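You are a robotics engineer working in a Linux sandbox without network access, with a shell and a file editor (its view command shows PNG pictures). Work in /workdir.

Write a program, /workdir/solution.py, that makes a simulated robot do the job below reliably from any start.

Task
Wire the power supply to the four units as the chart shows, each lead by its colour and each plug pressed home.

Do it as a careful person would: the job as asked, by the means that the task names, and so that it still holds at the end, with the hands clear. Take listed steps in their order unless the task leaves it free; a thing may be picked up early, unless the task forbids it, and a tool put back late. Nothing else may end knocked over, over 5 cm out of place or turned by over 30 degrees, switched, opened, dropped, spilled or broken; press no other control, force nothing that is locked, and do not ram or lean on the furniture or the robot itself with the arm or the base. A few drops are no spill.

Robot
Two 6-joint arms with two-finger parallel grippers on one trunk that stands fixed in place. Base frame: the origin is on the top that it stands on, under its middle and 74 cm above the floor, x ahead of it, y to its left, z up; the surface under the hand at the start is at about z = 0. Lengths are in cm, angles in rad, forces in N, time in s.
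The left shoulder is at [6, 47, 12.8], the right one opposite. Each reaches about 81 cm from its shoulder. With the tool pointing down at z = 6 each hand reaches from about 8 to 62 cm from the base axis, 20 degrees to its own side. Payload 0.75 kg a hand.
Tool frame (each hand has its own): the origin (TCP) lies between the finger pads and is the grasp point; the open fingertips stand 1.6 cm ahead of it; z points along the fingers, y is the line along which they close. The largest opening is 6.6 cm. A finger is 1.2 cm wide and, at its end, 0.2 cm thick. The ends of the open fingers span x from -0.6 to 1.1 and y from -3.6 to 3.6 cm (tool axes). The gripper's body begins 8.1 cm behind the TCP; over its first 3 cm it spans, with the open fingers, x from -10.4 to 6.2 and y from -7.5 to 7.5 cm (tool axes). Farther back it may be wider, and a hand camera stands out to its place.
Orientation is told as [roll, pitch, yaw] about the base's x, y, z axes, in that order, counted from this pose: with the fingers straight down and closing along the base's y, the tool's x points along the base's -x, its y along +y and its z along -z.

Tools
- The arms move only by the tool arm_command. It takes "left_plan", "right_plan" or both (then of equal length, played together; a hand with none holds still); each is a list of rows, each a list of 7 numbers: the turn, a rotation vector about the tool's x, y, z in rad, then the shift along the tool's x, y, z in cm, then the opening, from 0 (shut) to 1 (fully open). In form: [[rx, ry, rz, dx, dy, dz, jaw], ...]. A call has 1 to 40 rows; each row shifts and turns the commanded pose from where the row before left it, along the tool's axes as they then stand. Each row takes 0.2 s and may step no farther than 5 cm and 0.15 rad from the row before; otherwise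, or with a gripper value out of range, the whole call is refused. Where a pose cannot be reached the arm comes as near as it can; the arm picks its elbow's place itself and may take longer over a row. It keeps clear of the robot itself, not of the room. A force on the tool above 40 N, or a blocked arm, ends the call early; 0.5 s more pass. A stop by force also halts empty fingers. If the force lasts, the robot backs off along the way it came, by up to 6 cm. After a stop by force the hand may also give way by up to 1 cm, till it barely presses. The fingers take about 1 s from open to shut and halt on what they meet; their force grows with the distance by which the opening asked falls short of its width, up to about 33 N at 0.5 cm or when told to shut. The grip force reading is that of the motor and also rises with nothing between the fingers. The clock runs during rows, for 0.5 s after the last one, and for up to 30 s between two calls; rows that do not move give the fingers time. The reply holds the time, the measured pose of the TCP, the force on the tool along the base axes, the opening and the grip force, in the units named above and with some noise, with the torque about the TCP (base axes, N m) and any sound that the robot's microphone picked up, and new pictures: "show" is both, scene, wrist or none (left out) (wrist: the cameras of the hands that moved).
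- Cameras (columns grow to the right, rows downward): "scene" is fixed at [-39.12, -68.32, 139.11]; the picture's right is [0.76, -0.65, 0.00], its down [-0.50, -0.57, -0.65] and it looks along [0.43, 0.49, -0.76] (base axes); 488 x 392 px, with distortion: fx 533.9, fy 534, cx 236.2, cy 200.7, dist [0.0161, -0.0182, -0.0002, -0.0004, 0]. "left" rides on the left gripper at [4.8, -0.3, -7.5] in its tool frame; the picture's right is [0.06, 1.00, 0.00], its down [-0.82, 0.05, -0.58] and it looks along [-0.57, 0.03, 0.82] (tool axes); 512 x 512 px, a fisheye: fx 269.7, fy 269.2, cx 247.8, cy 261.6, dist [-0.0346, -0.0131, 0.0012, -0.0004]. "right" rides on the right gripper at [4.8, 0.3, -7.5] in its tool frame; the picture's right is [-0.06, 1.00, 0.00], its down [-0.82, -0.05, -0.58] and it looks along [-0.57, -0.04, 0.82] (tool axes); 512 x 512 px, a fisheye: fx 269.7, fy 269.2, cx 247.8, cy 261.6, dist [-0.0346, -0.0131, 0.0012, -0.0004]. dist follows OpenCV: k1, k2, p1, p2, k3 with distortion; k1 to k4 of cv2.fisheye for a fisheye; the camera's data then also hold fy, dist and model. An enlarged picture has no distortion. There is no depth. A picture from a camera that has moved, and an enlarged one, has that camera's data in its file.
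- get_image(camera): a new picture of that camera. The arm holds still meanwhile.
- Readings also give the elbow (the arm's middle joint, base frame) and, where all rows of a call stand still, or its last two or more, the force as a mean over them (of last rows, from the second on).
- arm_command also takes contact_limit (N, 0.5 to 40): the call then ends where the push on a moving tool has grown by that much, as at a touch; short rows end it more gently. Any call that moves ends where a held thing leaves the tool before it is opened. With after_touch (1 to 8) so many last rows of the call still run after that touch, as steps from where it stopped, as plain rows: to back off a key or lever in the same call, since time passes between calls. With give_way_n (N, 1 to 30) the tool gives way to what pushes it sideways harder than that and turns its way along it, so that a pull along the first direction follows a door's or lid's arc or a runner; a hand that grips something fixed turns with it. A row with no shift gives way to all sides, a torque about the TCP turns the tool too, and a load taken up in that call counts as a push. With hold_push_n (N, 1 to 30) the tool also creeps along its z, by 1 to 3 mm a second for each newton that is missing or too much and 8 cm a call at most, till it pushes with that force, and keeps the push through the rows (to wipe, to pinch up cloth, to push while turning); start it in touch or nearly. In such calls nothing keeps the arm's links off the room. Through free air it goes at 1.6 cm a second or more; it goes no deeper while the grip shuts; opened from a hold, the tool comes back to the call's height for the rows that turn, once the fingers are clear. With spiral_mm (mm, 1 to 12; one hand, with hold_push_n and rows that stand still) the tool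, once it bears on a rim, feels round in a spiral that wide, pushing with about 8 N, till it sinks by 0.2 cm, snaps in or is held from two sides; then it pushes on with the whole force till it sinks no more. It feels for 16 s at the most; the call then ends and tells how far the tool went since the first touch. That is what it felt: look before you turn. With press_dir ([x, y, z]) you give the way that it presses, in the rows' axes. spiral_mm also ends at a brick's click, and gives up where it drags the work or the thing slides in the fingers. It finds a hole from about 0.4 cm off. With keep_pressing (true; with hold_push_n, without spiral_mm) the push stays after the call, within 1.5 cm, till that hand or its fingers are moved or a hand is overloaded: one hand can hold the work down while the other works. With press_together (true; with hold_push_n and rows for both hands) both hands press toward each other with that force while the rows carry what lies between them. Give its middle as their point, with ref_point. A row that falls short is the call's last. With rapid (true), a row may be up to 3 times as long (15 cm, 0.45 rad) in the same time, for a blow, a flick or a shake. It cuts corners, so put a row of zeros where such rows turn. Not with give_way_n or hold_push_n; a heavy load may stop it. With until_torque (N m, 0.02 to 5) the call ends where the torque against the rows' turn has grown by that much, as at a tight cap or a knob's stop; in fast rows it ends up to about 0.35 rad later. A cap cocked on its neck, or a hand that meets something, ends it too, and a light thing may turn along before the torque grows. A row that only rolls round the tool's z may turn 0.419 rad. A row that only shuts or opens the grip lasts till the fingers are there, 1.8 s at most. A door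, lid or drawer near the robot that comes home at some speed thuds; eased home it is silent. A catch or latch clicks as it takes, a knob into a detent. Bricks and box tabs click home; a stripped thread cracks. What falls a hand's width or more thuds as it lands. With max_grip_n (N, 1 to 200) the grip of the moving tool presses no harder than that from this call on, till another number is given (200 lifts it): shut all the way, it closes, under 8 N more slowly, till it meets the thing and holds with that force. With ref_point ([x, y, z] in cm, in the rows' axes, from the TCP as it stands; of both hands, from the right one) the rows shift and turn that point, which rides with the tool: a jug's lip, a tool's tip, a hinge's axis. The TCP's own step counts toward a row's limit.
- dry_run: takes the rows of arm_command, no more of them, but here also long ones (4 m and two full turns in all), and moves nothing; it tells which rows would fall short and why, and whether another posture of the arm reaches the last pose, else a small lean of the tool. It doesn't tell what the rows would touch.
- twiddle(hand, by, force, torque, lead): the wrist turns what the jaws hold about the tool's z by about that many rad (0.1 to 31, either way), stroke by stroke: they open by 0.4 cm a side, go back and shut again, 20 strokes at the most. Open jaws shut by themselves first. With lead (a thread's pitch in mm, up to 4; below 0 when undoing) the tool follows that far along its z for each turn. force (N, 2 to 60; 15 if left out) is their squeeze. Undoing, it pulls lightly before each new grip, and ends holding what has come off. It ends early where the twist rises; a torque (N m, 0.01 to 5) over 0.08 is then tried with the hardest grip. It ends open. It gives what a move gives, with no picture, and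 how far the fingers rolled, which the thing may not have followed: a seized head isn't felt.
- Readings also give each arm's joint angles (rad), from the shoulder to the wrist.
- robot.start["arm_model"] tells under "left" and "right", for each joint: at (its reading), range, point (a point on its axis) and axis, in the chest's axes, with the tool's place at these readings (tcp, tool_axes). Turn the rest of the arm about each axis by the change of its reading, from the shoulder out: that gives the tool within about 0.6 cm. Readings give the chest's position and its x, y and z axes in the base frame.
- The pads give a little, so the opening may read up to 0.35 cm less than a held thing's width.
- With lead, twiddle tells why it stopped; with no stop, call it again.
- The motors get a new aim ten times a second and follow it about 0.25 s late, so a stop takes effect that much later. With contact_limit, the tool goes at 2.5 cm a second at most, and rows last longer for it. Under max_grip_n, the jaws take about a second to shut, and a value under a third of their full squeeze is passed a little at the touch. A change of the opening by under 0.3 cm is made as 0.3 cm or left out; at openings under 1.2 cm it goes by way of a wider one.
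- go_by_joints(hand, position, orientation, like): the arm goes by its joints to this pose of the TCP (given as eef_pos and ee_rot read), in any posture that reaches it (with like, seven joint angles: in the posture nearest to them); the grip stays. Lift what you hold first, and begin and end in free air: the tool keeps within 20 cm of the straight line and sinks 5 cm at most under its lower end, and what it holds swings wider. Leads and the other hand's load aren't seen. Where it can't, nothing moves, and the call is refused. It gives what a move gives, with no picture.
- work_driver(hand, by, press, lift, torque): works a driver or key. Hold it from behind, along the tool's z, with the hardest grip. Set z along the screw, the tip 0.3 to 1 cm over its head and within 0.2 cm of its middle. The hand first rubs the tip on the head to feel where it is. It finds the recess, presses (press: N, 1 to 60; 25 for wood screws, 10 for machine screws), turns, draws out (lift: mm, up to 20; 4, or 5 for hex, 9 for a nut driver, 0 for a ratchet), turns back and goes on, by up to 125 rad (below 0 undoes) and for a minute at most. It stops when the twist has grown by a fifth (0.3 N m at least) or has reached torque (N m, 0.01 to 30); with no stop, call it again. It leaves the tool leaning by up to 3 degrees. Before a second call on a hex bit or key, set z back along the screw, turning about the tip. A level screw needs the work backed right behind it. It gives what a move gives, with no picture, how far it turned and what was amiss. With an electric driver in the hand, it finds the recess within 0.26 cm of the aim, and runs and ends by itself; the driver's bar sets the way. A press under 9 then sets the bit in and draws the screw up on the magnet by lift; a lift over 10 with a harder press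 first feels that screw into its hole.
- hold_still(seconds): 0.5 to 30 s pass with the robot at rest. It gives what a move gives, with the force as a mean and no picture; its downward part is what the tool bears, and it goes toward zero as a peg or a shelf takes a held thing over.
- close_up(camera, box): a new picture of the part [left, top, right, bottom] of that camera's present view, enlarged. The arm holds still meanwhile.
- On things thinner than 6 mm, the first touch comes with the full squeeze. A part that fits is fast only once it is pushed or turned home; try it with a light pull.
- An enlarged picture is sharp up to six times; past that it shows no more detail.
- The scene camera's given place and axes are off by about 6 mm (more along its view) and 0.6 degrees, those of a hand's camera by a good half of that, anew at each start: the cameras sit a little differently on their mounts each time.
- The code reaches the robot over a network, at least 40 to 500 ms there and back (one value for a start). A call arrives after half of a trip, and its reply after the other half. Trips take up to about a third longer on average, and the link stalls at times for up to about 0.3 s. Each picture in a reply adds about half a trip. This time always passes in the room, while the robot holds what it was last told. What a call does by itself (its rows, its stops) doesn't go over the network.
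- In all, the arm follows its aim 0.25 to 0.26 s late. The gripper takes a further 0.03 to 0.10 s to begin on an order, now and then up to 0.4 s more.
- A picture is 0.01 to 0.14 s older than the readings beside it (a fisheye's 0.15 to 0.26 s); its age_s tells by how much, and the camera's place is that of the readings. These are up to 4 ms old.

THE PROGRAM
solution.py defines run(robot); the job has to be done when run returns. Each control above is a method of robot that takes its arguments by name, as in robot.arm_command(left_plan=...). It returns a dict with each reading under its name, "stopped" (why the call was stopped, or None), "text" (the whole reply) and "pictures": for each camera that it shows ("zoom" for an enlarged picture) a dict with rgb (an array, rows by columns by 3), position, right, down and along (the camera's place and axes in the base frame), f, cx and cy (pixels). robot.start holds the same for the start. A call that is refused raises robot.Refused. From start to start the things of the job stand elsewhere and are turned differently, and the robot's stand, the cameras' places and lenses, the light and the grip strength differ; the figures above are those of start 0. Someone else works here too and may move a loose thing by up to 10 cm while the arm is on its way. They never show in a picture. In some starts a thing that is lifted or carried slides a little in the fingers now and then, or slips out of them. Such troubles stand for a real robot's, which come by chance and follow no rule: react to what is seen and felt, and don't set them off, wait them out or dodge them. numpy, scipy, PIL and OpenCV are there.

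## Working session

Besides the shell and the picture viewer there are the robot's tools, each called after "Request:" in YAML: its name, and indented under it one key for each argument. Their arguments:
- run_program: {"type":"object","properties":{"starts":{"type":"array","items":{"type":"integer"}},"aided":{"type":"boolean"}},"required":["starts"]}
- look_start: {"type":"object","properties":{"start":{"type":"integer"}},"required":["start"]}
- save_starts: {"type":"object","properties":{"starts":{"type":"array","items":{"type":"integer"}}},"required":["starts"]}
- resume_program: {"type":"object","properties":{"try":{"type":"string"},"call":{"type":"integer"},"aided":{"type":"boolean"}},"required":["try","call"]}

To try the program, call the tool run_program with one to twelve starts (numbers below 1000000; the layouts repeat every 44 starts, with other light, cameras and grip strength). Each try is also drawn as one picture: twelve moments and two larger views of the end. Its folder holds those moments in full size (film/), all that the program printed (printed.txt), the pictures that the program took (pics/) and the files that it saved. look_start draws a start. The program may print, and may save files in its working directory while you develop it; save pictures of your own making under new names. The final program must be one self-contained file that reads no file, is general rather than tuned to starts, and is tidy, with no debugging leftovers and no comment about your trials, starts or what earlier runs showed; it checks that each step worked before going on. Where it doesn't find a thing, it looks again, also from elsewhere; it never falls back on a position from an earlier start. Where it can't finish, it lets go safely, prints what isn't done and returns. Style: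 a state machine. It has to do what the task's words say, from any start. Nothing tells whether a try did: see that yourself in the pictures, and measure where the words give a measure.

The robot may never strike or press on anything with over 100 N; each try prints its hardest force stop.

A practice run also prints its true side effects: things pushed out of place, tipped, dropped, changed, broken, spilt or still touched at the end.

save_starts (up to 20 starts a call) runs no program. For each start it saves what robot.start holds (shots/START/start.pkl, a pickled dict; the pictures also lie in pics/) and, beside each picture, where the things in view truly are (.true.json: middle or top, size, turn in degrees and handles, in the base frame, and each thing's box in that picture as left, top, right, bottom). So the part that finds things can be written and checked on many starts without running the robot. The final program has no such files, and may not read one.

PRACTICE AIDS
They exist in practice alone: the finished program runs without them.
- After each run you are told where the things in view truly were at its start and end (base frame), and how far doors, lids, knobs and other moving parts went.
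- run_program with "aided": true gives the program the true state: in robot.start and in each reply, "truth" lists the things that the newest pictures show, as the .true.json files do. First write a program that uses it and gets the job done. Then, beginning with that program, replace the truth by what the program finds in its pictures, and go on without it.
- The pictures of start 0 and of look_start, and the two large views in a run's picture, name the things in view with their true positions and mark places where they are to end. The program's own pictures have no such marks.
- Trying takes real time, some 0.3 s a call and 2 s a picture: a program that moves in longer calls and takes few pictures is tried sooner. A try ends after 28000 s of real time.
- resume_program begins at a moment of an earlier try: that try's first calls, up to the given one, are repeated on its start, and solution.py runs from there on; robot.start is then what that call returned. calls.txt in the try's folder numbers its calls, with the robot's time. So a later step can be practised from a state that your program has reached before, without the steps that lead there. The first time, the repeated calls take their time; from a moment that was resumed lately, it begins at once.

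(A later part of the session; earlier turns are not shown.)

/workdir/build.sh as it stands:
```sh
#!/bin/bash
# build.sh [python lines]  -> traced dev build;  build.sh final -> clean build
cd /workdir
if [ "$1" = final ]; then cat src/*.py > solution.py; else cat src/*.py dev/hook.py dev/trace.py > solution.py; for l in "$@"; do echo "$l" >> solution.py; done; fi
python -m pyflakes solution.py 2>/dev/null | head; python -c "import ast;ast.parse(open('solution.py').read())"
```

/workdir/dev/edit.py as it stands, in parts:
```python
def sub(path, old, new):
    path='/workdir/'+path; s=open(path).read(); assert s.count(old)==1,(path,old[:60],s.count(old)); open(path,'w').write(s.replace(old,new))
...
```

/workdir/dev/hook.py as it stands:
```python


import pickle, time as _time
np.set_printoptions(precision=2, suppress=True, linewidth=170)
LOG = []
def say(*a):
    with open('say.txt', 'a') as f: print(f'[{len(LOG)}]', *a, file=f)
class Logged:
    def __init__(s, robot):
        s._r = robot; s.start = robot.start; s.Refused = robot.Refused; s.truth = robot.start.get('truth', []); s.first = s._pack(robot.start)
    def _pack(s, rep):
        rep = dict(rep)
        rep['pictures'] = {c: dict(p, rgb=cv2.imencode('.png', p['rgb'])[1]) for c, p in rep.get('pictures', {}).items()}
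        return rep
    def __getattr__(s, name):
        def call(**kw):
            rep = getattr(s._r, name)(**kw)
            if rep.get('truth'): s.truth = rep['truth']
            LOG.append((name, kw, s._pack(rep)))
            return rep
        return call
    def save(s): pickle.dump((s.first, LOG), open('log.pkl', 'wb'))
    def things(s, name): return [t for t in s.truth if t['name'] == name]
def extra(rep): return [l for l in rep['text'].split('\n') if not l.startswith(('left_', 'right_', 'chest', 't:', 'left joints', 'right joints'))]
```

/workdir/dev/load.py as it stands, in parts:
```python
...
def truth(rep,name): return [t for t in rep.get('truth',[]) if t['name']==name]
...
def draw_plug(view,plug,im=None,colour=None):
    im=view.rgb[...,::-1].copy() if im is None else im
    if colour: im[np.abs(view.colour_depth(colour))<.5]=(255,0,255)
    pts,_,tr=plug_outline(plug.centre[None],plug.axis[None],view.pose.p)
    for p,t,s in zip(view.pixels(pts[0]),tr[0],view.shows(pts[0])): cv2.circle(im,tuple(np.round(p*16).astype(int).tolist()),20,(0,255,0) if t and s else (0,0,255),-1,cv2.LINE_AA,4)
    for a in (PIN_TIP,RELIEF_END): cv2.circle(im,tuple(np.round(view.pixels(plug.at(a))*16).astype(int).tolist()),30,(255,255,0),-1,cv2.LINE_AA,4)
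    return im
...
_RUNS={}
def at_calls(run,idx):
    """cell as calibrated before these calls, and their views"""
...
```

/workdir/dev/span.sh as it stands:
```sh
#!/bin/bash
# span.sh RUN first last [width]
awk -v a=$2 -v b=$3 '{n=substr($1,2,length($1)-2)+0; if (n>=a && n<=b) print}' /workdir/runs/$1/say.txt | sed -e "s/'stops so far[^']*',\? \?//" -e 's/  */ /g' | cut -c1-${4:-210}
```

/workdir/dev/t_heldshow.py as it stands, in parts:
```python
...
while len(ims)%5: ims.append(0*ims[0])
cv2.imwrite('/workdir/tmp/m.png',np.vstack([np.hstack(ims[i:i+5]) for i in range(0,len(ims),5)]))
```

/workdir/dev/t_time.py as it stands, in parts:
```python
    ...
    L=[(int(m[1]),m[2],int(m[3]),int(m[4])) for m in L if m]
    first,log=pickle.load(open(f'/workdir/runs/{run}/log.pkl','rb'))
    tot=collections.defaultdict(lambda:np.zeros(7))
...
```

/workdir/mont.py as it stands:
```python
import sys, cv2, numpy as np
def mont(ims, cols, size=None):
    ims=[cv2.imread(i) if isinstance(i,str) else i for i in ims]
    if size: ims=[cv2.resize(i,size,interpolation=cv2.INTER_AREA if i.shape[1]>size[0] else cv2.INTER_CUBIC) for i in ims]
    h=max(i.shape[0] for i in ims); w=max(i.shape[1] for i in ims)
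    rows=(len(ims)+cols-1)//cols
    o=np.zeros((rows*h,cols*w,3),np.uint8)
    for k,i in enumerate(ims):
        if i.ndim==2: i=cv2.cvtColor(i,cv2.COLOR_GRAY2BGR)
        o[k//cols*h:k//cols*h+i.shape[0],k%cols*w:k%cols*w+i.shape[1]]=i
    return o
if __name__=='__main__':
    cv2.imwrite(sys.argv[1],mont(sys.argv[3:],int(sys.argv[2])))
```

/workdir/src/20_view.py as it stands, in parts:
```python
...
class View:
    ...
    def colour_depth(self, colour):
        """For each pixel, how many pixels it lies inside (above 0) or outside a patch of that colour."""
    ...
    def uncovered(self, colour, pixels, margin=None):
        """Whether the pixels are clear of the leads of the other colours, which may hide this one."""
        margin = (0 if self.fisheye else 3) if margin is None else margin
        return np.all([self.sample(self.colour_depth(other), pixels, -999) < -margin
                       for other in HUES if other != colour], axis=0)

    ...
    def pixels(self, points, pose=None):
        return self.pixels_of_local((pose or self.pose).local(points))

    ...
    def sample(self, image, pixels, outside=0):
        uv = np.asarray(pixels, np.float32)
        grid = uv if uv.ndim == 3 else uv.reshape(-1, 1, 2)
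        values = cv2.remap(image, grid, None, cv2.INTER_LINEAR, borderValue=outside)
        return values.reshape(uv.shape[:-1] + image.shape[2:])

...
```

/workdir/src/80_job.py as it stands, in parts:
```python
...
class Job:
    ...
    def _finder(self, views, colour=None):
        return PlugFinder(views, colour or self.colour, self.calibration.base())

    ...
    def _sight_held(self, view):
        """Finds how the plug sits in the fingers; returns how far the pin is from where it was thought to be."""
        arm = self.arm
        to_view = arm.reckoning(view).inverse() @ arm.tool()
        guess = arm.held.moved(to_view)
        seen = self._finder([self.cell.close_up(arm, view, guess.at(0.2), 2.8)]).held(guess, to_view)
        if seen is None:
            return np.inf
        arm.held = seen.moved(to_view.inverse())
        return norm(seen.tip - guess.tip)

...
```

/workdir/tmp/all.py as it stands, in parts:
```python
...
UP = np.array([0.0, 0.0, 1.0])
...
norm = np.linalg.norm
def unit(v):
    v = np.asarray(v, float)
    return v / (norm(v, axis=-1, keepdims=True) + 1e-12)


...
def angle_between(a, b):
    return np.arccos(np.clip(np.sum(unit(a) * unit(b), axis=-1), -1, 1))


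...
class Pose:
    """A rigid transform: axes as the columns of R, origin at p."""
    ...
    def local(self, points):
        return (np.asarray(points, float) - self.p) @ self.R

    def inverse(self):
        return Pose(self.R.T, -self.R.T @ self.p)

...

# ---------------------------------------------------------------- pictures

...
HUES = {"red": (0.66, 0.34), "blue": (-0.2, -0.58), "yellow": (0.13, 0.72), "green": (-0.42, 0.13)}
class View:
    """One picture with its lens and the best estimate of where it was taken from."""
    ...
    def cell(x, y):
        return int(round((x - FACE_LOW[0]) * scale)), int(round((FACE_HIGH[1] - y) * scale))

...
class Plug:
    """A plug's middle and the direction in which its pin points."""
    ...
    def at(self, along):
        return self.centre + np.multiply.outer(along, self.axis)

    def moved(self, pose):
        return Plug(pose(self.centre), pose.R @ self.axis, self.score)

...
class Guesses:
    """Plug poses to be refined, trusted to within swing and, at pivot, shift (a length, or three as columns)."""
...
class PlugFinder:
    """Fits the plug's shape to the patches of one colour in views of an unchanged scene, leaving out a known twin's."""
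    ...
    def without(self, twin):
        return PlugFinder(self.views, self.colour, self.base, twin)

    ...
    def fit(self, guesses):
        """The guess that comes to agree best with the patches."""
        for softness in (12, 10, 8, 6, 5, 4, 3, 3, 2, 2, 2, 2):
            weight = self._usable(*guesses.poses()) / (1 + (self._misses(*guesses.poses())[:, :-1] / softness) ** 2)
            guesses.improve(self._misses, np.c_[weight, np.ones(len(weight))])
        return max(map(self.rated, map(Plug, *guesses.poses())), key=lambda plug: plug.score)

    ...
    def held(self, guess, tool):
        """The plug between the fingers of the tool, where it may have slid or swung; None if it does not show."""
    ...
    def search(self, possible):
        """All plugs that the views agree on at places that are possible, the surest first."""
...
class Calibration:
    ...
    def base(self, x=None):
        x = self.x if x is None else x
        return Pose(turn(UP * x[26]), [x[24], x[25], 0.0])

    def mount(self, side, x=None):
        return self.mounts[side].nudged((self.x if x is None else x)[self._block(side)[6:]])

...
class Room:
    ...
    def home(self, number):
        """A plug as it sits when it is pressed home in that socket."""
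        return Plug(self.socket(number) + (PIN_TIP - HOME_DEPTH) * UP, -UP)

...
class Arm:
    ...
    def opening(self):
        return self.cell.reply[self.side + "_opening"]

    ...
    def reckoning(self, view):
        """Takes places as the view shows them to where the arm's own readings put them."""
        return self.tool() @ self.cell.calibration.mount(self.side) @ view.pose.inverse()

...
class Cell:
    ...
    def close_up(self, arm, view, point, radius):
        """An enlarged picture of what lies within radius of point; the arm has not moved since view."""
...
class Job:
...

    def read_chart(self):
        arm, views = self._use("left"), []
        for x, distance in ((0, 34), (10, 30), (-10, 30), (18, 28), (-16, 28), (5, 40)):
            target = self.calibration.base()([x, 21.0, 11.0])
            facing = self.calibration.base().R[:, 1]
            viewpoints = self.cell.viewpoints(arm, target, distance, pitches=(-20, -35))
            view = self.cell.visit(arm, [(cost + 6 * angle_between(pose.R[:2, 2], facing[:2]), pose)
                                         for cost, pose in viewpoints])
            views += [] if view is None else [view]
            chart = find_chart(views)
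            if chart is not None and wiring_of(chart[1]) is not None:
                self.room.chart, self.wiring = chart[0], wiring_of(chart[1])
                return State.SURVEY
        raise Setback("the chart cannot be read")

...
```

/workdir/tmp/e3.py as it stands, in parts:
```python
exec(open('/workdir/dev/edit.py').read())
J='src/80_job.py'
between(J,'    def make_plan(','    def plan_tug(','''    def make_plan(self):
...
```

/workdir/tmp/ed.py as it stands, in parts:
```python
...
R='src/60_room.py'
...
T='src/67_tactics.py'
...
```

```bash
cd /workdir && cat > dev/pics2.py <<'EOF'
# python dev/pics2.py cols size run:idx ...
import sys,pickle,cv2,numpy as np
ims=[];cache={}
for a in sys.argv[3:]:
    run,i=a.split(':')
    if run not in cache: cache={run:pickle.load(open(f'/workdir/runs/{run}/log.pkl','rb'))[1]}
    for c,p in cache[run][int(i)-1][2]['pictures'].items():
        im=cv2.resize(cv2.imdecode(p['rgb'],1)[...,::-1].copy(),(int(sys.argv[2]),)*2,interpolation=cv2.INTER_AREA)
        cv2.putText(im,a[4:],(4,16),0,.5,(255,255,255),2); ims.append(im)
cols=int(sys.argv[1])
while len(ims)%cols: ims.append(0*ims[0])
cv2.imwrite('/workdir/tmp/m.png',np.vstack([np.hstack(ims[i:i+cols]) for i in range(0,len(ims),cols)]))
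EOF
python3 dev/pics2.py 4 280 050_start97:627 055_start110:480 055_start158:461 059_start78:396 059_start76:296 059_start76:299 059_start76:335 059_start76:338
```

```text
(no output)
```

View /workdir/tmp/m.png

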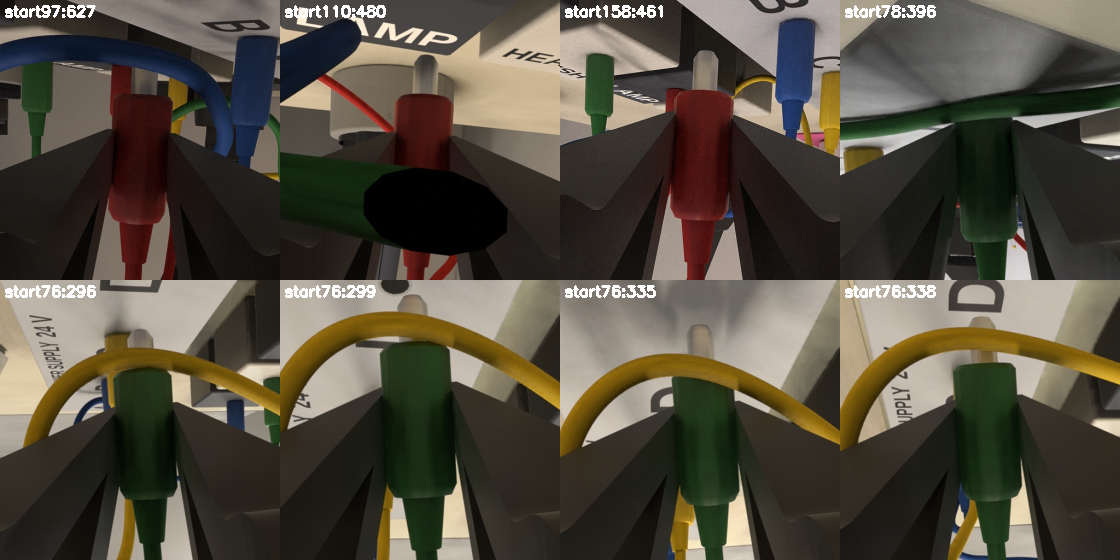

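```bash
cd /workdir && sed -n 39,70p dev/load.py; ls dev | tr '\n' ' '; nproc; sed -n 13,24p src/40_plug.py; sed -n 60,128p src/20_view.py
```

```text
def at_calls(run,idx):
    """cell as calibrated before these calls, and their views"""
    if run not in _RUNS: _RUNS[run]=(pickle.load(open(f'/workdir/runs/{run}/log.pkl','rb')),pickle.load(open(f'/workdir/runs/{run}/snaps.pkl','rb')))
    (first,log),snaps=_RUNS[run]
    un=lambda r:dict(r,pictures={c:dict(p,rgb=cv2.imdecode(p['rgb'],1)) for c,p in r['pictures'].items()})
    cell=Cell(Fake(un(first))); s=([s for s in snaps if s['calls']<=idx[0]] or snaps[:1])[-1]
    cell.calibration.x,cell.calibration.cov=s['x'].copy(),s['cov'].copy(); cell.room.chart=Pose(*s['chart']); cell.room.seated.update(s['seated'])
    for c,v in s['loose'].items(): cell.room.loose[c]=[Plug(*p) for p in v]
    views=[]
    for i in idx:
        r=un(log[i-1][2]); cell.reply=next(x[2] for x in log[i-1::-1] if 'left_eef_pos' in x[2])
        (c,p),=r['pictures'].items(); a=cell.arms[c]; v=cell._hand_view(a,p); v.marks=cell._sight_base(a,v); views.append(v)
    return cell,views,r.get('truth',[])
def finds(run):
    """(colour, [look call indices]) of each look_round in find_plugs"""
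    import re; out=[]; state=None; cur=[]
    for l in open(f'/workdir/runs/{run}/say.txt'):
        m=re.match(r'\[(\d+)\] (.*)',l)
        if not m: continue
        if m[2].startswith('== '): state=m[2].split()[1:3]; cur=[]
        elif m[2].startswith('look') and state[0]=='find_plugs': cur.append(int(m[1]))
        elif m[2].startswith('  note') and cur: out.append((state[1],cur)); cur=[]
    return out
bites.py brief.sh carries.py common.py e1.py e10.py e11.py e2.py e3.py e4.py e5.py e6.py e7.py e8.py e9.py ed.py edit.py geo.py homes.py hook.py landfit.py landings.py layouts.py lib0.py load.py misses.py montage.py pics.py pics2.py presses.py raise.py relays.py rows.py span.sh t_base.py t_cal.py t_carry.py t_chart.py t_col.py t_cord.py t_cut.py t_dim.py t_dome.py t_edge.py t_feas.py t_final.py t_fing.py t_fric.py t_give.py t_grip.py t_heave.py t_held.py t_helderr.py t_heldeval.py t_heldset.py t_heldshow.py t_hook.py t_map.py t_own.py t_pair.py t_pass.py t_piv.py t_plug.py t_seek.py t_shape.py t_sharp.py t_slack.py t_snd.py t_stiff.py t_tac.py t_time.py t_why.py t_x.py trace.py x_foot.py x_heave.py x_land.py zline.py 2
# Balls that cover a plug's coloured parts and the start of its cord: places along it and radii.
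PLUG_COVER = np.array([(0.85, 0.76), (0.3, 0.74), (-0.3, 0.74), (-0.85, 0.74), (-1.6, 0.5), (-2.1, 0.42), (-2.6, 0.32),
                       (-3.1, 0.32)])

# Where the outline is sampled: along the sides, and at angles (degrees) round each chamfered end.
SIDE_SAMPLES = np.array([(along, BODY_RADIUS) for along in np.linspace(-1.0, 1.1, 8)]
                        + [(along, np.interp(-along, -RELIEF[:, 0], RELIEF[:, 1])) for along in (-1.75, -2.1)]
                        + [(along, PIN[1, 1]) for along in (1.75, 1.95)])
END_SAMPLES = [(PIN[0], PIN[1], (15, 35, 55, 72, 85)), (BODY[0], BODY[1], (25, 45, 62, 80)),
               (BODY[3], BODY[2], (12, 25, 45, 62)), (RELIEF[1], RELIEF[1], (40,))]



    def uncovered(self, colour, pixels, margin=None):
        """Whether the pixels are clear of the leads of the other colours, which may hide this one."""
        margin = (0 if self.fisheye else 3) if margin is None else margin
        return np.all([self.sample(self.colour_depth(other), pixels, -999) < -margin
                       for other in HUES if other != colour], axis=0)

    def blobs(self, colour, least=1.5):
        """The thickest places of the patches of that colour: pixels and radii in pixels."""
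        depth = cv2.GaussianBlur(self.colour_depth(colour), (0, 0), 0.7)
        rows, cols = np.nonzero((depth >= least) & (depth >= ndimage.maximum_filter(depth, 5)) & (self.free > 0))
        found = np.zeros((0, 3))
        for spot in sorted(zip(cols, rows, depth[rows, cols] + 0.5), key=lambda spot: -spot[2]):
            if np.all(norm(found[:, :2] - spot[:2], axis=1) > 2.5 * found[:, 2]):
                found = np.vstack([found, spot])
        return found[:, :2], found[:, 2]

    def _bend(self, r):
        """Radius in the picture, in focal lengths, of a ray's angle (fisheye) or tangent (otherwise)."""
        k, r2 = self.dist, r * r
        if self.fisheye:
            return r * (1 + r2 * (k[0] + r2 * (k[1] + r2 * (k[2] + r2 * k[3]))))
        r2 = np.minimum(r2, 1.0)
        return r * (1 + r2 * (k[0] + r2 * k[1]))

    def pixels_of_local(self, c):
        side = np.hypot(c[..., 0], c[..., 1]) + 1e-9
        if self.fisheye:
            r = self._bend(np.minimum(np.arctan2(side, c[..., 2]), 1.5))
        else:
            r = self._bend(side / np.maximum(c[..., 2], 1e-2))
        return c[..., :2] * (r / side)[..., None] * self.focal + self.centre

    def pixels(self, points, pose=None):
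        return self.pixels_of_local((pose or self.pose).local(points))

    def rays(self, pixels):
        xy = (np.asarray(pixels, float) - self.centre) / self.focal
        bent = norm(xy, axis=-1) + 1e-9
        r = bent.copy()
        for _ in range(6):
            r = np.minimum(r + bent - self._bend(r), 1.5 if self.fisheye else np.inf)
        angle = r if self.fisheye else np.arctan(r)
        local = np.concatenate([xy * (np.sin(angle) / bent)[..., None], np.cos(angle)[..., None]], axis=-1)
        return local @ self.pose.R.T

    def on_plane(self, pixels, height):
        rays = self.rays(pixels)
        return self.pose.p + rays * ((height - self.pose.p[2]) / np.minimum(rays[..., 2:], -1e-3))

    def sample(self, image, pixels, outside=0):
        uv = np.asarray(pixels, np.float32)
        grid = uv if uv.ndim == 3 else uv.reshape(-1, 1, 2)
        values = cv2.remap(image, grid, None, cv2.INTER_LINEAR, borderValue=outside)
        return values.reshape(uv.shape[:-1] + image.shape[2:])

    def shows(self, points):
        """Whether the points fall inside the picture and clear of the gripper."""
        return self.sample(self.free, self.pixels(np.atleast_2d(points))) > 0

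    def _mask_gripper(self, mount, opening):
        for side in (-1, 1):
            corners = (FINGER_HULL + [0, opening / 2, 0]) * [1, side, 1]
            for a, b, c in itertools.combinations(mount.local(corners), 3):
                outline = np.concatenate([np.linspace(p, q, 8) for p, q in ((a, b), (b, c), (c, a))])
                outline = outline[outline[:, 2] > 0.3]
                if len(outline) > 2:
                    polygon = np.clip(self.pixels_of_local(outline), -9000, 9000)
                    cv2.fillPoly(self.free, [np.round(polygon).astype(np.int32)], 0)
```

```bash
cd /workdir && cat > dev/t_held2set.py <<'EOF'
# builds tmp/held2.pkl: every held sighting at a socket with its zoom, guess, twin and true centre
exec(open('/workdir/dev/load.py').read())
import re,os
from multiprocessing import Pool
def one(f):
    run=f.split('/')[-2]; out=[]; guess=None; colour=None; first_guess=None
    for l in open(f):
        m=re.match(r'\[(\d+)\] == (\w+) (\w+)',l)
        if m: state,colour=m[2],m[3]
        m=re.search(r'^\[(\d+)\]\s+(picked \S+|inhand) \[(.*?)\] ax\[(.*?)\]',l)
        if m: guess=(np.array(m[3].split(),float),np.array(m[4].split(),float)); first_guess=guess; nth=0
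        if '== regrip' in l: guess=None
        m=re.search(r'^\[(\d+)\]\s+held \[(.*?)\] ax\[(.*?)\] s(\S+) change (\S+) world \[(.*?)\].*TRUE (.*)',l)
        if m and guess is not None:
            i=int(m[1]); T=[np.array(t.split(','),float) for t in re.findall(r'\[(.*?)\]',m[7])]; tilts=[float(t) for t in re.findall(r' t(\d+)',m[7])]
            try: cell,(v,),_=at_calls(run,[i-1])
            except Exception as e: print(run,i,e); continue
            log=_RUNS[run][0][1]; n,kw,r=log[i-1]; arm=cell.arms[kw['camera']]
            to_view=arm.reckoning(v).inverse()@arm.tool()
            tw=[cell.room.home(n) for n,c in cell.room.seated.items() if c==colour]
            w=np.array(m[6].split(),float)
            tb=truth(log[i-2][2],'machine base')
            if T and tb:
                k=np.argmin([norm(t-w) for t in T]); off=(cell.calibration.base().p-np.array(tb[0]['centre']))*[1,1,0]
                out.append(dict(run=run,i=i,state=state,colour=colour,nth=nth,pic=r['pictures']['zoom'],mount=(cell.calibration.mount(arm.side).R,cell.calibration.mount(arm.side).p),opening=arm.opening(),light=v.light,
                    pose=(v.pose.R,v.pose.p),tool=(to_view.R,to_view.p),base=(cell.calibration.base().R,cell.calibration.base().p),guess=guess,first=first_guess,twin=tw[0].centre if tw else None,true=T[k]+off,tilt=tilts[k],marks=v.marks))
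            guess=(np.array(m[2].split(),float),np.array(m[3].split(),float)); nth+=1
    _RUNS.clear(); return out
with Pool(2) as p: S=sum(p.map(one,sorted(glob.glob('/workdir/runs/05[059]*/say.txt')),1),[])
pickle.dump(S,open('/workdir/tmp/held2.pkl','wb')); print(len(S))
EOF
cat > dev/t_held2.py <<'EOF'
exec(open('/workdir/dev/load.py').read())
from multiprocessing import Pool
S=pickle.load(open('/workdir/tmp/held2.pkl','rb'))
def view_of(s):
    v=View(dict(s['pic'],rgb=cv2.imdecode(s['pic']['rgb'],1)),Pose(*s['mount']),s['opening'],s['light']); v.pose=Pose(*s['pose']); return v
def chain(group):
    out=[]; held=Plug(*group[0]['guess'])
    for s in group:
        v,tool=view_of(s),Pose(*s['tool']); f=PlugFinder([v],s['colour'],Pose(*s['base']))
        if 'twin' in sys.argv and s['twin'] is not None: f=f.without(Plug(s['twin'],-UP))
        seen=f.held(held.moved(tool),tool)
        if seen is not None: held=seen.moved(tool.inverse())
        w=held.moved(tool); e=w.centre-s['true']
        out.append((s['run'],s['i'],s['state'],s['colour'],seen is not None,norm(e[:2]),e@unit(w.centre-v.pose.p),np.degrees(angle_between(w.axis,-UP))-s['tilt'],s['marks']))
    return out
groups=[]
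for s in S:
    if not groups or groups[-1][-1]['run']!=s['run'] or s['nth']<=groups[-1][-1]['nth']: groups.append([])
    groups[-1].append(s)
if __name__=='__main__':
    with Pool(2) as p: R=[r for r in sum(p.map(chain,groups,4),[]) if r[8] and r[2]=='insert']
    e=np.array([r[5] for r in R]); ok=np.array([r[4] for r in R])
    print(len(R),'unseen',(~ok).sum(),'pct',np.percentile(e,[50,75,90,95,99]),'>.5',(e>.5).sum(),'>.7',(e>.7).sum(),'tilt',np.percentile([abs(r[7]) for r in R],[50,90,99]))
    for c in HUES: print(c,np.percentile([r[6] for r in R if r[3]==c and r[4]],[2,10,50,90,98]))
    print([(r[0][2:3]+r[0][9:],r[1],r[3][0],int(r[4]),round(float(r[6]),1)) for r in R if r[5]>.7])
EOF
export OMP_NUM_THREADS=1 OPENBLAS_NUM_THREADS=1; time python3 dev/t_held2set.py
```

```text
701
real	1m2.591s
user	1m58.664s
sys	0m1.895s
```

```bash
cd /workdir && export OMP_NUM_THREADS=1 OPENBLAS_NUM_THREADS=1; time python3 dev/t_held2.py; python3 dev/t_held2.py twin
```

```text
660 unseen 9 pct [0.31 0.38 0.44 0.49 0.88] >.5 27 >.7 11 tilt [ 0.71  1.81 16.42]
red [-0.72 -0.39 -0.19  0.23  0.34]
blue [-0.37 -0.31 -0.02  0.3   0.38]
yellow [-0.48 -0.39 -0.22 -0.05  0.09]
green [-0.44 -0.3  -0.09  0.28  0.4 ]
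[('0104', 383, 'r', 1, -0.6), ('097', 627, 'r', 1, -1.0), ('5105', 111, 'y', 1, -0.5), ('5110', 480, 'r', 1, -1.2), ('5158', 464, 'r', 1, -0.8), ('976', 296, 'g', 1, 1.3), ('976', 302, 'g', 1, -1.0), ('976', 335, 'g', 1, -1.3), ('976', 338, 'g', 0, -1.3), ('982', 751, 'r', 1, -1.1), ('983', 124, 'y', 1, -0.6)]
660 unseen 9 pct [0.31 0.38 0.43 0.48 0.67] >.5 23 >.7 7 tilt [ 0.7   1.75 16.42]
red [-0.43 -0.37 -0.19  0.23  0.34]
blue [-0.37 -0.31 -0.02  0.3   0.38]
yellow [-0.48 -0.39 -0.22 -0.05  0.09]
green [-0.52 -0.3  -0.09  0.28  0.4 ]
[('5105', 111, 'y', 1, -0.5), ('5110', 480, 'r', 1, -1.2), ('976', 296, 'g', 1, 1.3), ('976', 302, 'g', 1, -1.0), ('976', 335, 'g', 1, -1.3), ('976', 338, 'g', 0, -1.3), ('983', 124, 'y', 1, -0.6)]
real	1m51.527s
user	3m25.804s
sys	0m13.133s
```

```bash
cd /workdir && cat > /tmp/e.py <<'EOF'
exec(open('/workdir/dev/edit.py').read())
sub('src/80_job.py', '''        guess = arm.held.moved(to_view)
        seen = self._finder([self.cell.close_up(arm, view, guess.at(0.2), 2.8)]).held(guess, to_view)
''', '''        guess = arm.held.moved(to_view)
        twin = next((self.room.home(number) for number, own in self.room.seated.items()
                     if own == self.colour and number != self.number), None)
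        seen = self._finder([self.cell.close_up(arm, view, guess.at(0.2), 2.8)]).without(twin).held(guess, to_view)
''')
EOF
python3 /tmp/e.py; cat > /tmp/s.py <<'EOF'
__name__='x'
exec(open('/workdir/dev/t_held2.py').read())
ims=[]
for run,i in (('059_start76',296),('059_start76',302),('059_start76',335),('059_start83',124)):
    s=next(s for s in S if s['run']==run and s['i']==i); v,tool=view_of(s),Pose(*s['tool']); f=PlugFinder([v],s['colour'],Pose(*s['base']))
    g=Plug(*s['guess']).moved(tool); a=f.fit(Guesses([g],0.5,0.1)); b=f.held(g,tool)
    print(i,'true',tool.local(s['true']),s['tilt'],'guess',s['guess'],'fit',a.moved(tool.inverse()).centre,a.moved(tool.inverse()).axis,round(a.score,2),'final',b and (b.moved(tool.inverse()).centre,b.moved(tool.inverse()).axis,round(b.score,2)))
    ims.append(cv2.resize(draw_plug(v,b or a,colour=s['colour']),(330,330),interpolation=cv2.INTER_AREA))
cv2.imwrite('/workdir/tmp/m.png',np.hstack(ims))
EOF
python3 /tmp/s.py
```

```text
296 true [0.31 0.39 0.91] 2.0 guess (array([0.24, 0.  , 0.97]), array([0.84, 0.  , 0.55])) fit [-0.58 -0.02  2.06] [0.6  0.03 0.8 ] 0.88 final (array([-0.45, -0.02,  1.98]), array([ 0.57, -0.01,  0.82]), np.float64(0.88))
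302 true [0.4  0.33 0.98] 3.0 guess (array([0.4 , 0.01, 0.88]), array([ 0.84, -0.  ,  0.54])) fit [-0.    0.01  1.37] [0.84 0.02 0.55] 0.71 final (array([-0.51, -0.11,  0.04]), array([0.1 , 0.17, 0.98]), np.float64(0.82))
335 true [0.33 0.39 1.  ] 28.0 guess (array([ 0.19, -0.04,  1.15]), array([ 0.64, -0.04,  0.77])) fit [ 0.19 -0.05  1.11] [ 0.65 -0.04  0.76] 0.94 final (array([ 0.23, -0.02,  1.05]), array([ 0.87, -0.01,  0.49]), np.float64(0.94))
124 true [-0.33 -0.27  1.51] 1.0 guess (array([0.02, 0.04, 1.03]), array([ 0.85, -0.  ,  0.52])) fit [0.06 0.05 0.98] [0.82 0.   0.57] 0.97 final (array([0.06, 0.04, 1.  ]), array([ 0.85, -0.  ,  0.52]), np.float64(0.97))
```

View /workdir/tmp/m.png

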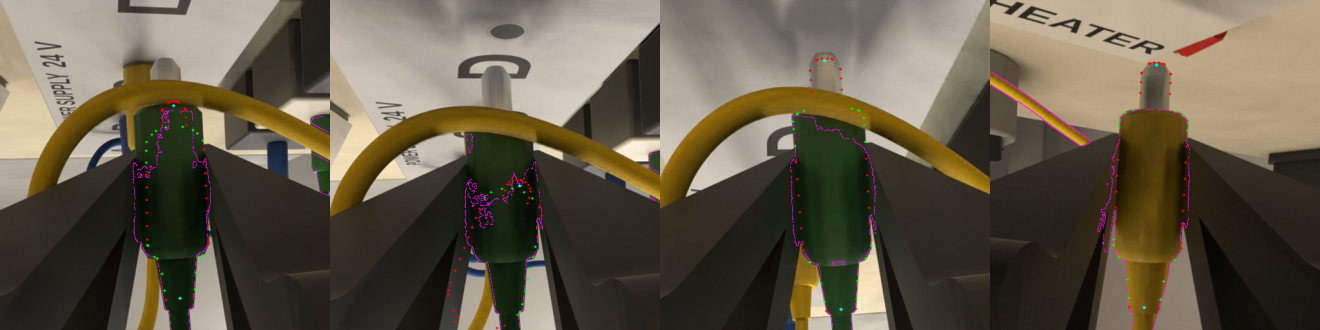

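```bash
cd /workdir && sed -n 4,59p src/20_view.py; cat > /tmp/s.py <<'EOF'
__name__='x'
exec(open('/workdir/dev/t_held2.py').read())
rows=[]
for s in S:
    if s['colour']!='green' or s['state']!='insert': continue
    v,tool=view_of(s),Pose(*s['tool']); g=Plug(*s['first']).moved(tool)
    pts=np.array([g.at(a)+b*tool.R[:,1] for a in np.linspace(-.8,.9,10) for b in (-.35,-.2,0,.2,.35)])
    px=v.pixels(pts); ok=v.uncovered('green',px)
    rows.append((float((v.sample(v.colour_depth('green'),px,-9)>0)[ok].mean()) if ok.any() else 1,s['run'],s['i'],np.percentile(v.sample(v.hue,px)[ok],[5,50,95]) if hasattr(v,'hue') and ok.any() else None, np.median(v.sample(v.rgb,px)[ok],axis=0),s['light']))
for r in sorted(rows,key=lambda r:r[0])[:8]+rows[::40]: print(round(r[0],2),*r[1:])
EOF
python3 /tmp/s.py
```

```text
# Corners of one finger: x, distance from its pad's plane, z (tool axes).
FINGER_HULL = np.array([(-0.6, -0.03, 1.65), (0.8, -0.03, 1.65), (0.8, 0.2, 1.65), (-0.6, 0.2, 1.65),
                        (2.35, 0.45, -4.3), (2.4, 2.55, -4.3), (-2.8, 0.45, -4.6), (2.2, 2.9, -5.0),
                        (-2.0, 0.7, -7.2), (1.8, 0.7, -7.2), (1.8, 2.9, -7.2)])

# Each lead's colour as (red minus green, yellow minus blue) once the light's tint is taken out.
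HUES = {"red": (0.66, 0.34), "blue": (-0.2, -0.58), "yellow": (0.13, 0.72), "green": (-0.42, 0.13)}


class View:
    """One picture with its lens and the best estimate of where it was taken from."""

    def __init__(self, picture, mount=None, opening=0.0, light=None):
        self.rgb = np.ascontiguousarray(picture["rgb"], np.uint8)
        self.size = np.array(self.rgb.shape[1::-1])
        self.focal = np.array([picture["f"], picture.get("fy", picture["f"])], float)
        self.centre = np.array([picture["cx"], picture["cy"]], float)
        self.fisheye = picture.get("model") == "fisheye"
        self.dist = np.array(picture.get("dist", np.zeros(4)), float)
        axes = np.column_stack([picture["right"], picture["down"], picture["along"]])
        self.pose = Pose(Rotation.from_matrix(axes).as_matrix(), picture["position"])
        self.free = np.ones(self.rgb.shape[:2], np.uint8)
        if self.fisheye:
            rows, cols = np.indices(self.free.shape)
            self.free[np.hypot(cols - self.centre[0], rows - self.centre[1]) > 1.02 * self.focal[0]] = 0
        if mount is not None:
            self._mask_gripper(mount, opening)
        self.light = self._light() if light is None else light
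        self.marks = 0
        self._outlines = {}

    def _light(self):
        """The colour of the picture's bright parts."""
        value = self.rgb.max(axis=2)
        white = np.percentile(value, 90)
        bright = self.rgb[value >= 0.5 * white] + 1.0
        return np.median(bright / bright.mean(axis=1, keepdims=True), axis=0) * (white + 1)

    def colour_depth(self, colour):
        """For each pixel, how many pixels it lies inside (above 0) or outside a patch of that colour."""
        if colour not in self._outlines:
            tinted = cv2.GaussianBlur(self.rgb.astype(np.float32), (0, 0), 0.6 if self.fisheye else 1.0) / self.light
            r, g, b = np.moveaxis(tinted / (tinted.max(axis=2, keepdims=True) + 0.05), 2, 0)
            hue = complex(*HUES[colour])
            ratio = ((r - g) + 1j * ((r + g) / 2 - b)) / hue
            share = ratio.real - 2 * np.maximum(np.abs(ratio.imag) - 0.16, 0)
            share = cv2.resize(share.astype(np.float32), None, fx=2, fy=2)
            inside = (share > 0.52).astype(np.uint8)
            inside = cv2.morphologyEx(inside, cv2.MORPH_OPEN, np.ones((3, 3), np.uint8))
            holes = ndimage.label(inside == 0)[0]
            inside[(np.bincount(holes.ravel()) < 60)[holes]] = 1
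            depth = np.where(inside, cv2.distanceTransform(inside, cv2.DIST_L2, 5) - 0.5,
                             0.5 - np.minimum(cv2.distanceTransform(1 - inside, cv2.DIST_L2, 5), 400))
            self._outlines[colour] = cv2.resize(depth / 2, tuple(self.size), interpolation=cv2.INTER_AREA)
        return self._outlines[colour]
0.02 050_start89 307 None [1. 1. 0.] [234.61 214.77 183.7 ]
0.32 059_start83 559 None [15.5 23.5 10. ] [230.47 218.43 196.39]
0.46 055_start110 435 None [24.  34.5 17.5] [237.29 221.34 192.76]
0.46 059_start76 302 None [22. 34. 15.] [213.73 199.27 177.86]
0.58 059_start76 341 None [18.  30.5 13. ] [190.56 176.99 157.4 ]
0.58 059_start81 309 None [15.5 27.  10. ] [233.61 214.56 191.6 ]
0.6 050_start72 476 None [16.5 27.   9. ] [207.73 187.3  151.07]
0.62 050_start103 298 None [14.5 25.   9. ] [239.8  222.37 195.1 ]
1.0 050_start101 375 None [14.  23.5 11.5] [231.85 218.8  204.06]
1.0 050_start94 232 None [18. 35. 15.] [219.65 199.95 175.71]
1.0 055_start110 321 None [17. 30. 12.] [218.8  204.08 177.4 ]
1.0 059_start149 488 None [17.  32.5 16.5] [190.94 193.45 182.52]
1.0 059_start80 363 None [15.5 28.5 10.5] [195.55 179.28 157.29]
```

```bash
cd /workdir && cat > dev/t_green.py <<'EOF'
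exec(open('/workdir/dev/load.py').read())
import re
from multiprocessing import Pool
def one(f):
    log=pickle.load(open(f.replace('say.txt','log.pkl'),'rb'))[1]; st=[(int(m[1]),m[2],m[3]) for m in re.finditer(r'\[(\d+)\] == (\w+) (\w+)',open(f).read())]
    out=[]
    for (a,state,colour),(b,_,_) in zip(st,st[1:]):
        if state=='read_chart': colour='green'
        if colour!='green' or state not in ('pick','insert','inspect','find_plugs','read_chart'): continue
        for i in range(a,b):
            for c,p in log[i][2]['pictures'].items():
                if c!='zoom':
                    v=View(dict(p,rgb=cv2.imdecode(p['rgb'],1))); light=v.light
                    if state not in ('find_plugs','read_chart'): continue
                else: v=View(dict(p,rgb=cv2.imdecode(p['rgb'],1)),light=light)
                t=cv2.GaussianBlur(v.rgb.astype(np.float32),(0,0),0.6 if v.fisheye else 1.0)/v.light
                r,g,b_=np.moveaxis(t/(t.max(axis=2,keepdims=True)+0.05),2,0); h=(r-g)+1j*((r+g)/2-b_)
                m=cv2.erode((h.real<-0.13).astype(np.uint8)*(h.imag>-0.15),np.ones((3,3) if v.fisheye else (15,15),np.uint8))>0
                if m.sum()>15: out.append((state,*np.percentile(np.degrees(np.angle(-h[m].conj())),[10,50,90]),np.median(np.abs(h[m]))))
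    return out
with Pool(2) as p: R=sum(p.map(one,sorted(glob.glob('/workdir/runs/05[059]*/say.txt')),1),[])
for s in ('read_chart','find_plugs','pick','insert','inspect'):
    A=np.array([r[1:] for r in R if r[0]==s]); print(s,len(A),'lo',np.percentile(A[:,0],[1,10]),'mid',np.percentile(A[:,1],[1,10,50,90,99]),'hi',np.percentile(A[:,2],[90,99]),'abs',np.percentile(A[:,3],[1,10,50]))
EOF
export OMP_NUM_THREADS=1; python3 dev/t_green.py
```

```text
read_chart 62 lo [17.39 18.97] mid [18.93 20.28 21.03 22.13 23.06] hi [25.45 26.4 ] abs [0.41 0.42 0.44]
find_plugs 222 lo [11.7  12.75] mid [16.26 17.66 19.39 21.34 24.11] hi [27.58 31.9 ] abs [0.37 0.4  0.43]
pick 182 lo [6.94 8.98] mid [14.64 16.09 19.76 24.29 27.53] hi [29.96 33.84] abs [0.36 0.4  0.43]
insert 179 lo [18.46 19.73] mid [22.92 25.34 29.47 32.87 35.44] hi [38.01 43.82] abs [0.36 0.38 0.41]
inspect 54 lo [13.72 16.63] mid [16.25 18.04 22.16 25.66 28.96] hi [27.95 34.2 ] abs [0.39 0.41 0.46]
```

```bash
cd /workdir && sed -i 's/"green": (-0.42, 0.13)/"green": (-0.4, 0.18)/' src/20_view.py && export OMP_NUM_THREADS=1 OPENBLAS_NUM_THREADS=1; python3 dev/t_held2.py twin; for r in 83 119; do echo "--- $r"; dev/brief.sh 059_start$r 130 | grep -v -E "landing|landed|base (up|down)|raised" | sed -e 's/(array.*//' | tr '\n' ';' | sed -e 's/ cost [0-9.]*//g' -e 's/ wall=[0-9]*//g' -e 's/ t=[0-9]*//g'; echo; done
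```

```text
660 unseen 8 pct [0.31 0.37 0.42 0.47 0.54] >.5 17 >.7 3 tilt [0.69 1.7  5.95]
red [-0.43 -0.37 -0.19  0.24  0.33]
blue [-0.37 -0.31 -0.02  0.3   0.38]
yellow [-0.48 -0.39 -0.22 -0.05  0.09]
green [-0.4  -0.28 -0.08  0.27  0.33]
[('5105', 111, 'y', 1, -0.5), ('5110', 480, 'r', 1, -1.2), ('983', 124, 'y', 1, -0.6)]
--- 83
[62] plan left 58 yellow [29.4 34.87 0.61] HEATER ;[144] plan left 52 yellow [12.17 7.55 0.94] C ;[222] plan left 52 blue [20.25 37.74 0.72] PUMP ;[295] plan left 52 blue [34.95 35.31 0.49] B ;[317] !! SETBACK pick the blue plug keeps moving away [];[321] HEARD thud;[324] plan left 58 blue [36.43 37.02 1. ] B ;[416] plan right 58 green [ 24.51 -17.62 0.96] D ;[497] plan right 105 green [30.76 -6.73 1.02] ;[582] plan right 90 red [15.66 -8.06 0.59] ;[603] plan left 52 red [ 4.73 -16.64 0.75] LAMP ;[646] == inspect red;[672] == regrip red;[704] == inspect red;[713] == regrip red;[745] == inspect red;[754] == regrip red;[784] == inspect red;[790] plan left 64 red [15.1 9.91 0.88] A ;[869] == verify red;[873] == verify red;[874] wall 2650;
--- 119
[60] plan left 70 yellow [10.28 28.79 0.91] ;[111] plan left 52 yellow [ 7.1 13.41 0.95] HEATER ;[190] plan right 90 red [12.04 2.73 0.82] ;[245] plan left -105 red [ 5.49 -12.98 1.62] ;[248] !! SETBACK pick the red plug is not where it was [];[256] plan left 52 yellow [12.04 -9.46 0.83] C ;[274] !! SETBACK pick the yellow plug is not where it was [];[282] plan left 58 yellow [ 13.08 -12.54 0.77] C ;[356] plan left 52 blue [32.64 47.87 0.83] PUMP ;[432] plan left 58 blue [34.31 42.78 0.96] B ;[501] plan right 105 green [ 15.76 -14.22 0.36] ;[522] plan right 44 green [ 35.89 -13.65 1.05] D ;[597] plan left 58 green [18.21 -9.65 0.88] BRUSH ;[634] plan right 105 red [ 5.08 -12.71 1.1 ] ;[656] plan left 52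 red [ 9.33 -12.01 0.63] LAMP ;[697] plan left 58 red [26.78 -9.01 0.75] A ;[792] == inspect red;[794] == verify red;[798] == verify red;[799] wall 2358;
```

```bash
cd /workdir && dev/span.sh 059_start83 621 787 240 | grep -E "==|seated|HEARD|pecked|held|grip 0.0" | sed -e 's/wall=.*//' -e 's/TRUE \[[^]]*\] y[-0-9]* t[0-9]*/TRUE/' | cut -c1-150; python3 dev/zline.py 2>&1 | tail -1; head -5 dev/zline.py
```

```text
[622] == insert red t=740 
[624] held [0.06 0.05 1.3 ] ax[0.84 0. 0.54] s0.92 change 0.19 world [26.09 7.96 9.35] ax[-0.01 0.01 -1. ] s0.92 tip [-0.13 0.23 2.44] TRUE [25.9, 7.4
[627] held [0.06 0.04 1.31] ax[ 0.85 -0. 0.53] s0.92 change 0.01 world [26.22 7.62 8.53] ax[ 0.01 -0.01 -1. ] s0.92 tip [ 0. -0.08 1.75] TRUE [26.0, 7
[633] pecked 0.26
[633] == press red t=747 
[635] HEARD snap
[642] == release red t=757 
[646] == choose_lead red t=765 
[646] == inspect red t=765 
[649] seated LAMP [26.32 7.73 6.47] ax[-0.04 0.01 -1. ] s0.97 gap 0.53 dist 20 TRUE [26.1, 7.3, 6.0] y-55 t1
[649] == free_cord red t=770 
[672] == regrip red t=804 
[675] seated LAMP [26.19 7.83 6.52] ax[-0. -0.02 -1. ] s0.63 gap 0.57 dist 18 TRUE [26.0, 7.3, 6.0] y-55 t1
[678] seated LAMP [26.34 7.89 6.02] ax[-0.09 -0.07 -0.99] s0.96 gap 0.08 dist 15 TRUE [26.0, 7.3, 6.0] y-55 t1
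[683] seated LAMP [26.22 7.88 5.89] ax[-0.02 -0.03 -1. ] s0.96 gap -0.06 dist 11 TRUE [26.0, 7.3, 6.0] y-55 t1
[686] grip 0.0 0.55 [25.76 7.69 9.27]
[686] == press red t=821 
[700] held [2.11 0.08 2.19] ax[0.84 0.02 0.54] s0.96 change 0.47 world [26.21 7.73 6.13] ax[-0.1 -0.02 -1. ] s0.96 tip [-0.15 -0.07 -0.89] TRUE [26.1,
[700] == release red t=834 
[704] == choose_lead red t=840 
[704] == inspect red t=840 
[706] seated LAMP [25.98 7.73 6. ] ax[ 0.14 0.07 -0.99] s0.70 gap 0.07 dist 16 TRUE [26.0, 7.3, 6.0] y-53 t3
[709] seated LAMP [26.31 7.77 6.37] ax[-0.05 -0.01 -1. ] s0.97 gap 0.43 dist 19 TRUE [26.0, 7.3, 6.0] y-53 t3
[709] == free_cord red t=844 
[713] == regrip red t=850 
[716] seated LAMP [26.05 7.81 6.59] ax[ 0.09 -0. -1. ] s0.62 gap 0.65 dist 18 TRUE [26.0, 7.3, 6.0] y-53 t3
[719] seated LAMP [26.29 7.96 6.01] ax[-0.07 -0.1 -0.99] s0.96 gap 0.08 dist 15 TRUE [26.0, 7.3, 6.0] y-53 t2
[724] seated LAMP [26.21 7.88 5.97] ax[-0.02 -0.06 -1. ] s0.96 gap 0.03 dist 11 TRUE [26.0, 7.3, 6.0] y-53 t2
[727] grip 0.0 0.52 [25.69 7.68 9.35]
[727] == press red t=862 
[741] held [2.12 0.06 2.14] ax[0.8 0.02 0.6 ] s0.96 change 0.39 world [26.11 7.67 6.14] ax[-0.03 0.01 -1. ] s0.96 tip [-0.08 -0.03 -0.88] TRUE [26.0, 
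[741] == release red t=875 
[745] == choose_lead red t=881 
[745] == inspect red t=881 
[747] seated LAMP [26.16 7.74 6.03] ax[ 0.02 0.02 -1. ] s0.72 gap 0.08 dist 16 TRUE [26.0, 7.3, 6.0] y-53 t2
[750] seated LAMP [26.26 7.73 6.37] ax[-0.04 0. -1. ] s0.97 gap 0.43 dist 19 TRUE [26.0, 7.3, 6.0] y-53 t2
[750] == free_cord red t=886 
[754] == regrip red t=892 
[757] seated LAMP [26.18 7.85 6.46] ax[-0.01 -0.04 -1. ] s0.67 gap 0.52 dist 18 TRUE [26.0, 7.3, 6.0] y-53 t2
[760] seated LAMP [26.22 7.86 6.03] ax[-0.01 -0.04 -1. ] s0.96 gap 0.08 dist 14 TRUE [26.0, 7.3, 6.0] y-53 t1
[765] seated LAMP [26.21 7.83 5.88] ax[ 0. -0.03 -1. ] s0.96 gap -0.06 dist 11 TRUE [26.0, 7.3, 6.0] y-53 t1
[768] grip 0.0 0.55 [25.69 7.56 9.36]
[768] == press red t=904 
[780] held [2.07 0.01 2.24] ax[ 0.85 -0.02 0.53] s0.96 change 0.48 world [26.19 7.74 6.1 ] ax[-0.09 -0.06 -0.99] s0.96 tip [-0.14 -0.09 -0.91] TRUE [2
[780] == release red t=914 
[784] == choose_lead red t=920 
[784] == inspect red t=920 
[786] seated LAMP [26.24 7.75 5.86] ax[-0.04 -0. -1. ] s0.67 gap -0.09 dist 16 TRUE [26.1, 7.2, 6.0] y-53 t1
[786] == choose_lead red t=920 
[786] == find_plugs red t=920 
IndexError: list index out of range
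# zline.py run colour : changes of the true heights of standing plugs
import pickle,sys
first,log=pickle.load(open(f'/workdir/runs/{sys.argv[1]}/log.pkl','rb')); last={}
for i,(n,kw,r) in enumerate(log):
    for t in r.get('truth',[]):
```

```bash
cd /workdir && ./build.sh && awk 'length>120' src/*.py | wc -l
```

```text
0
```

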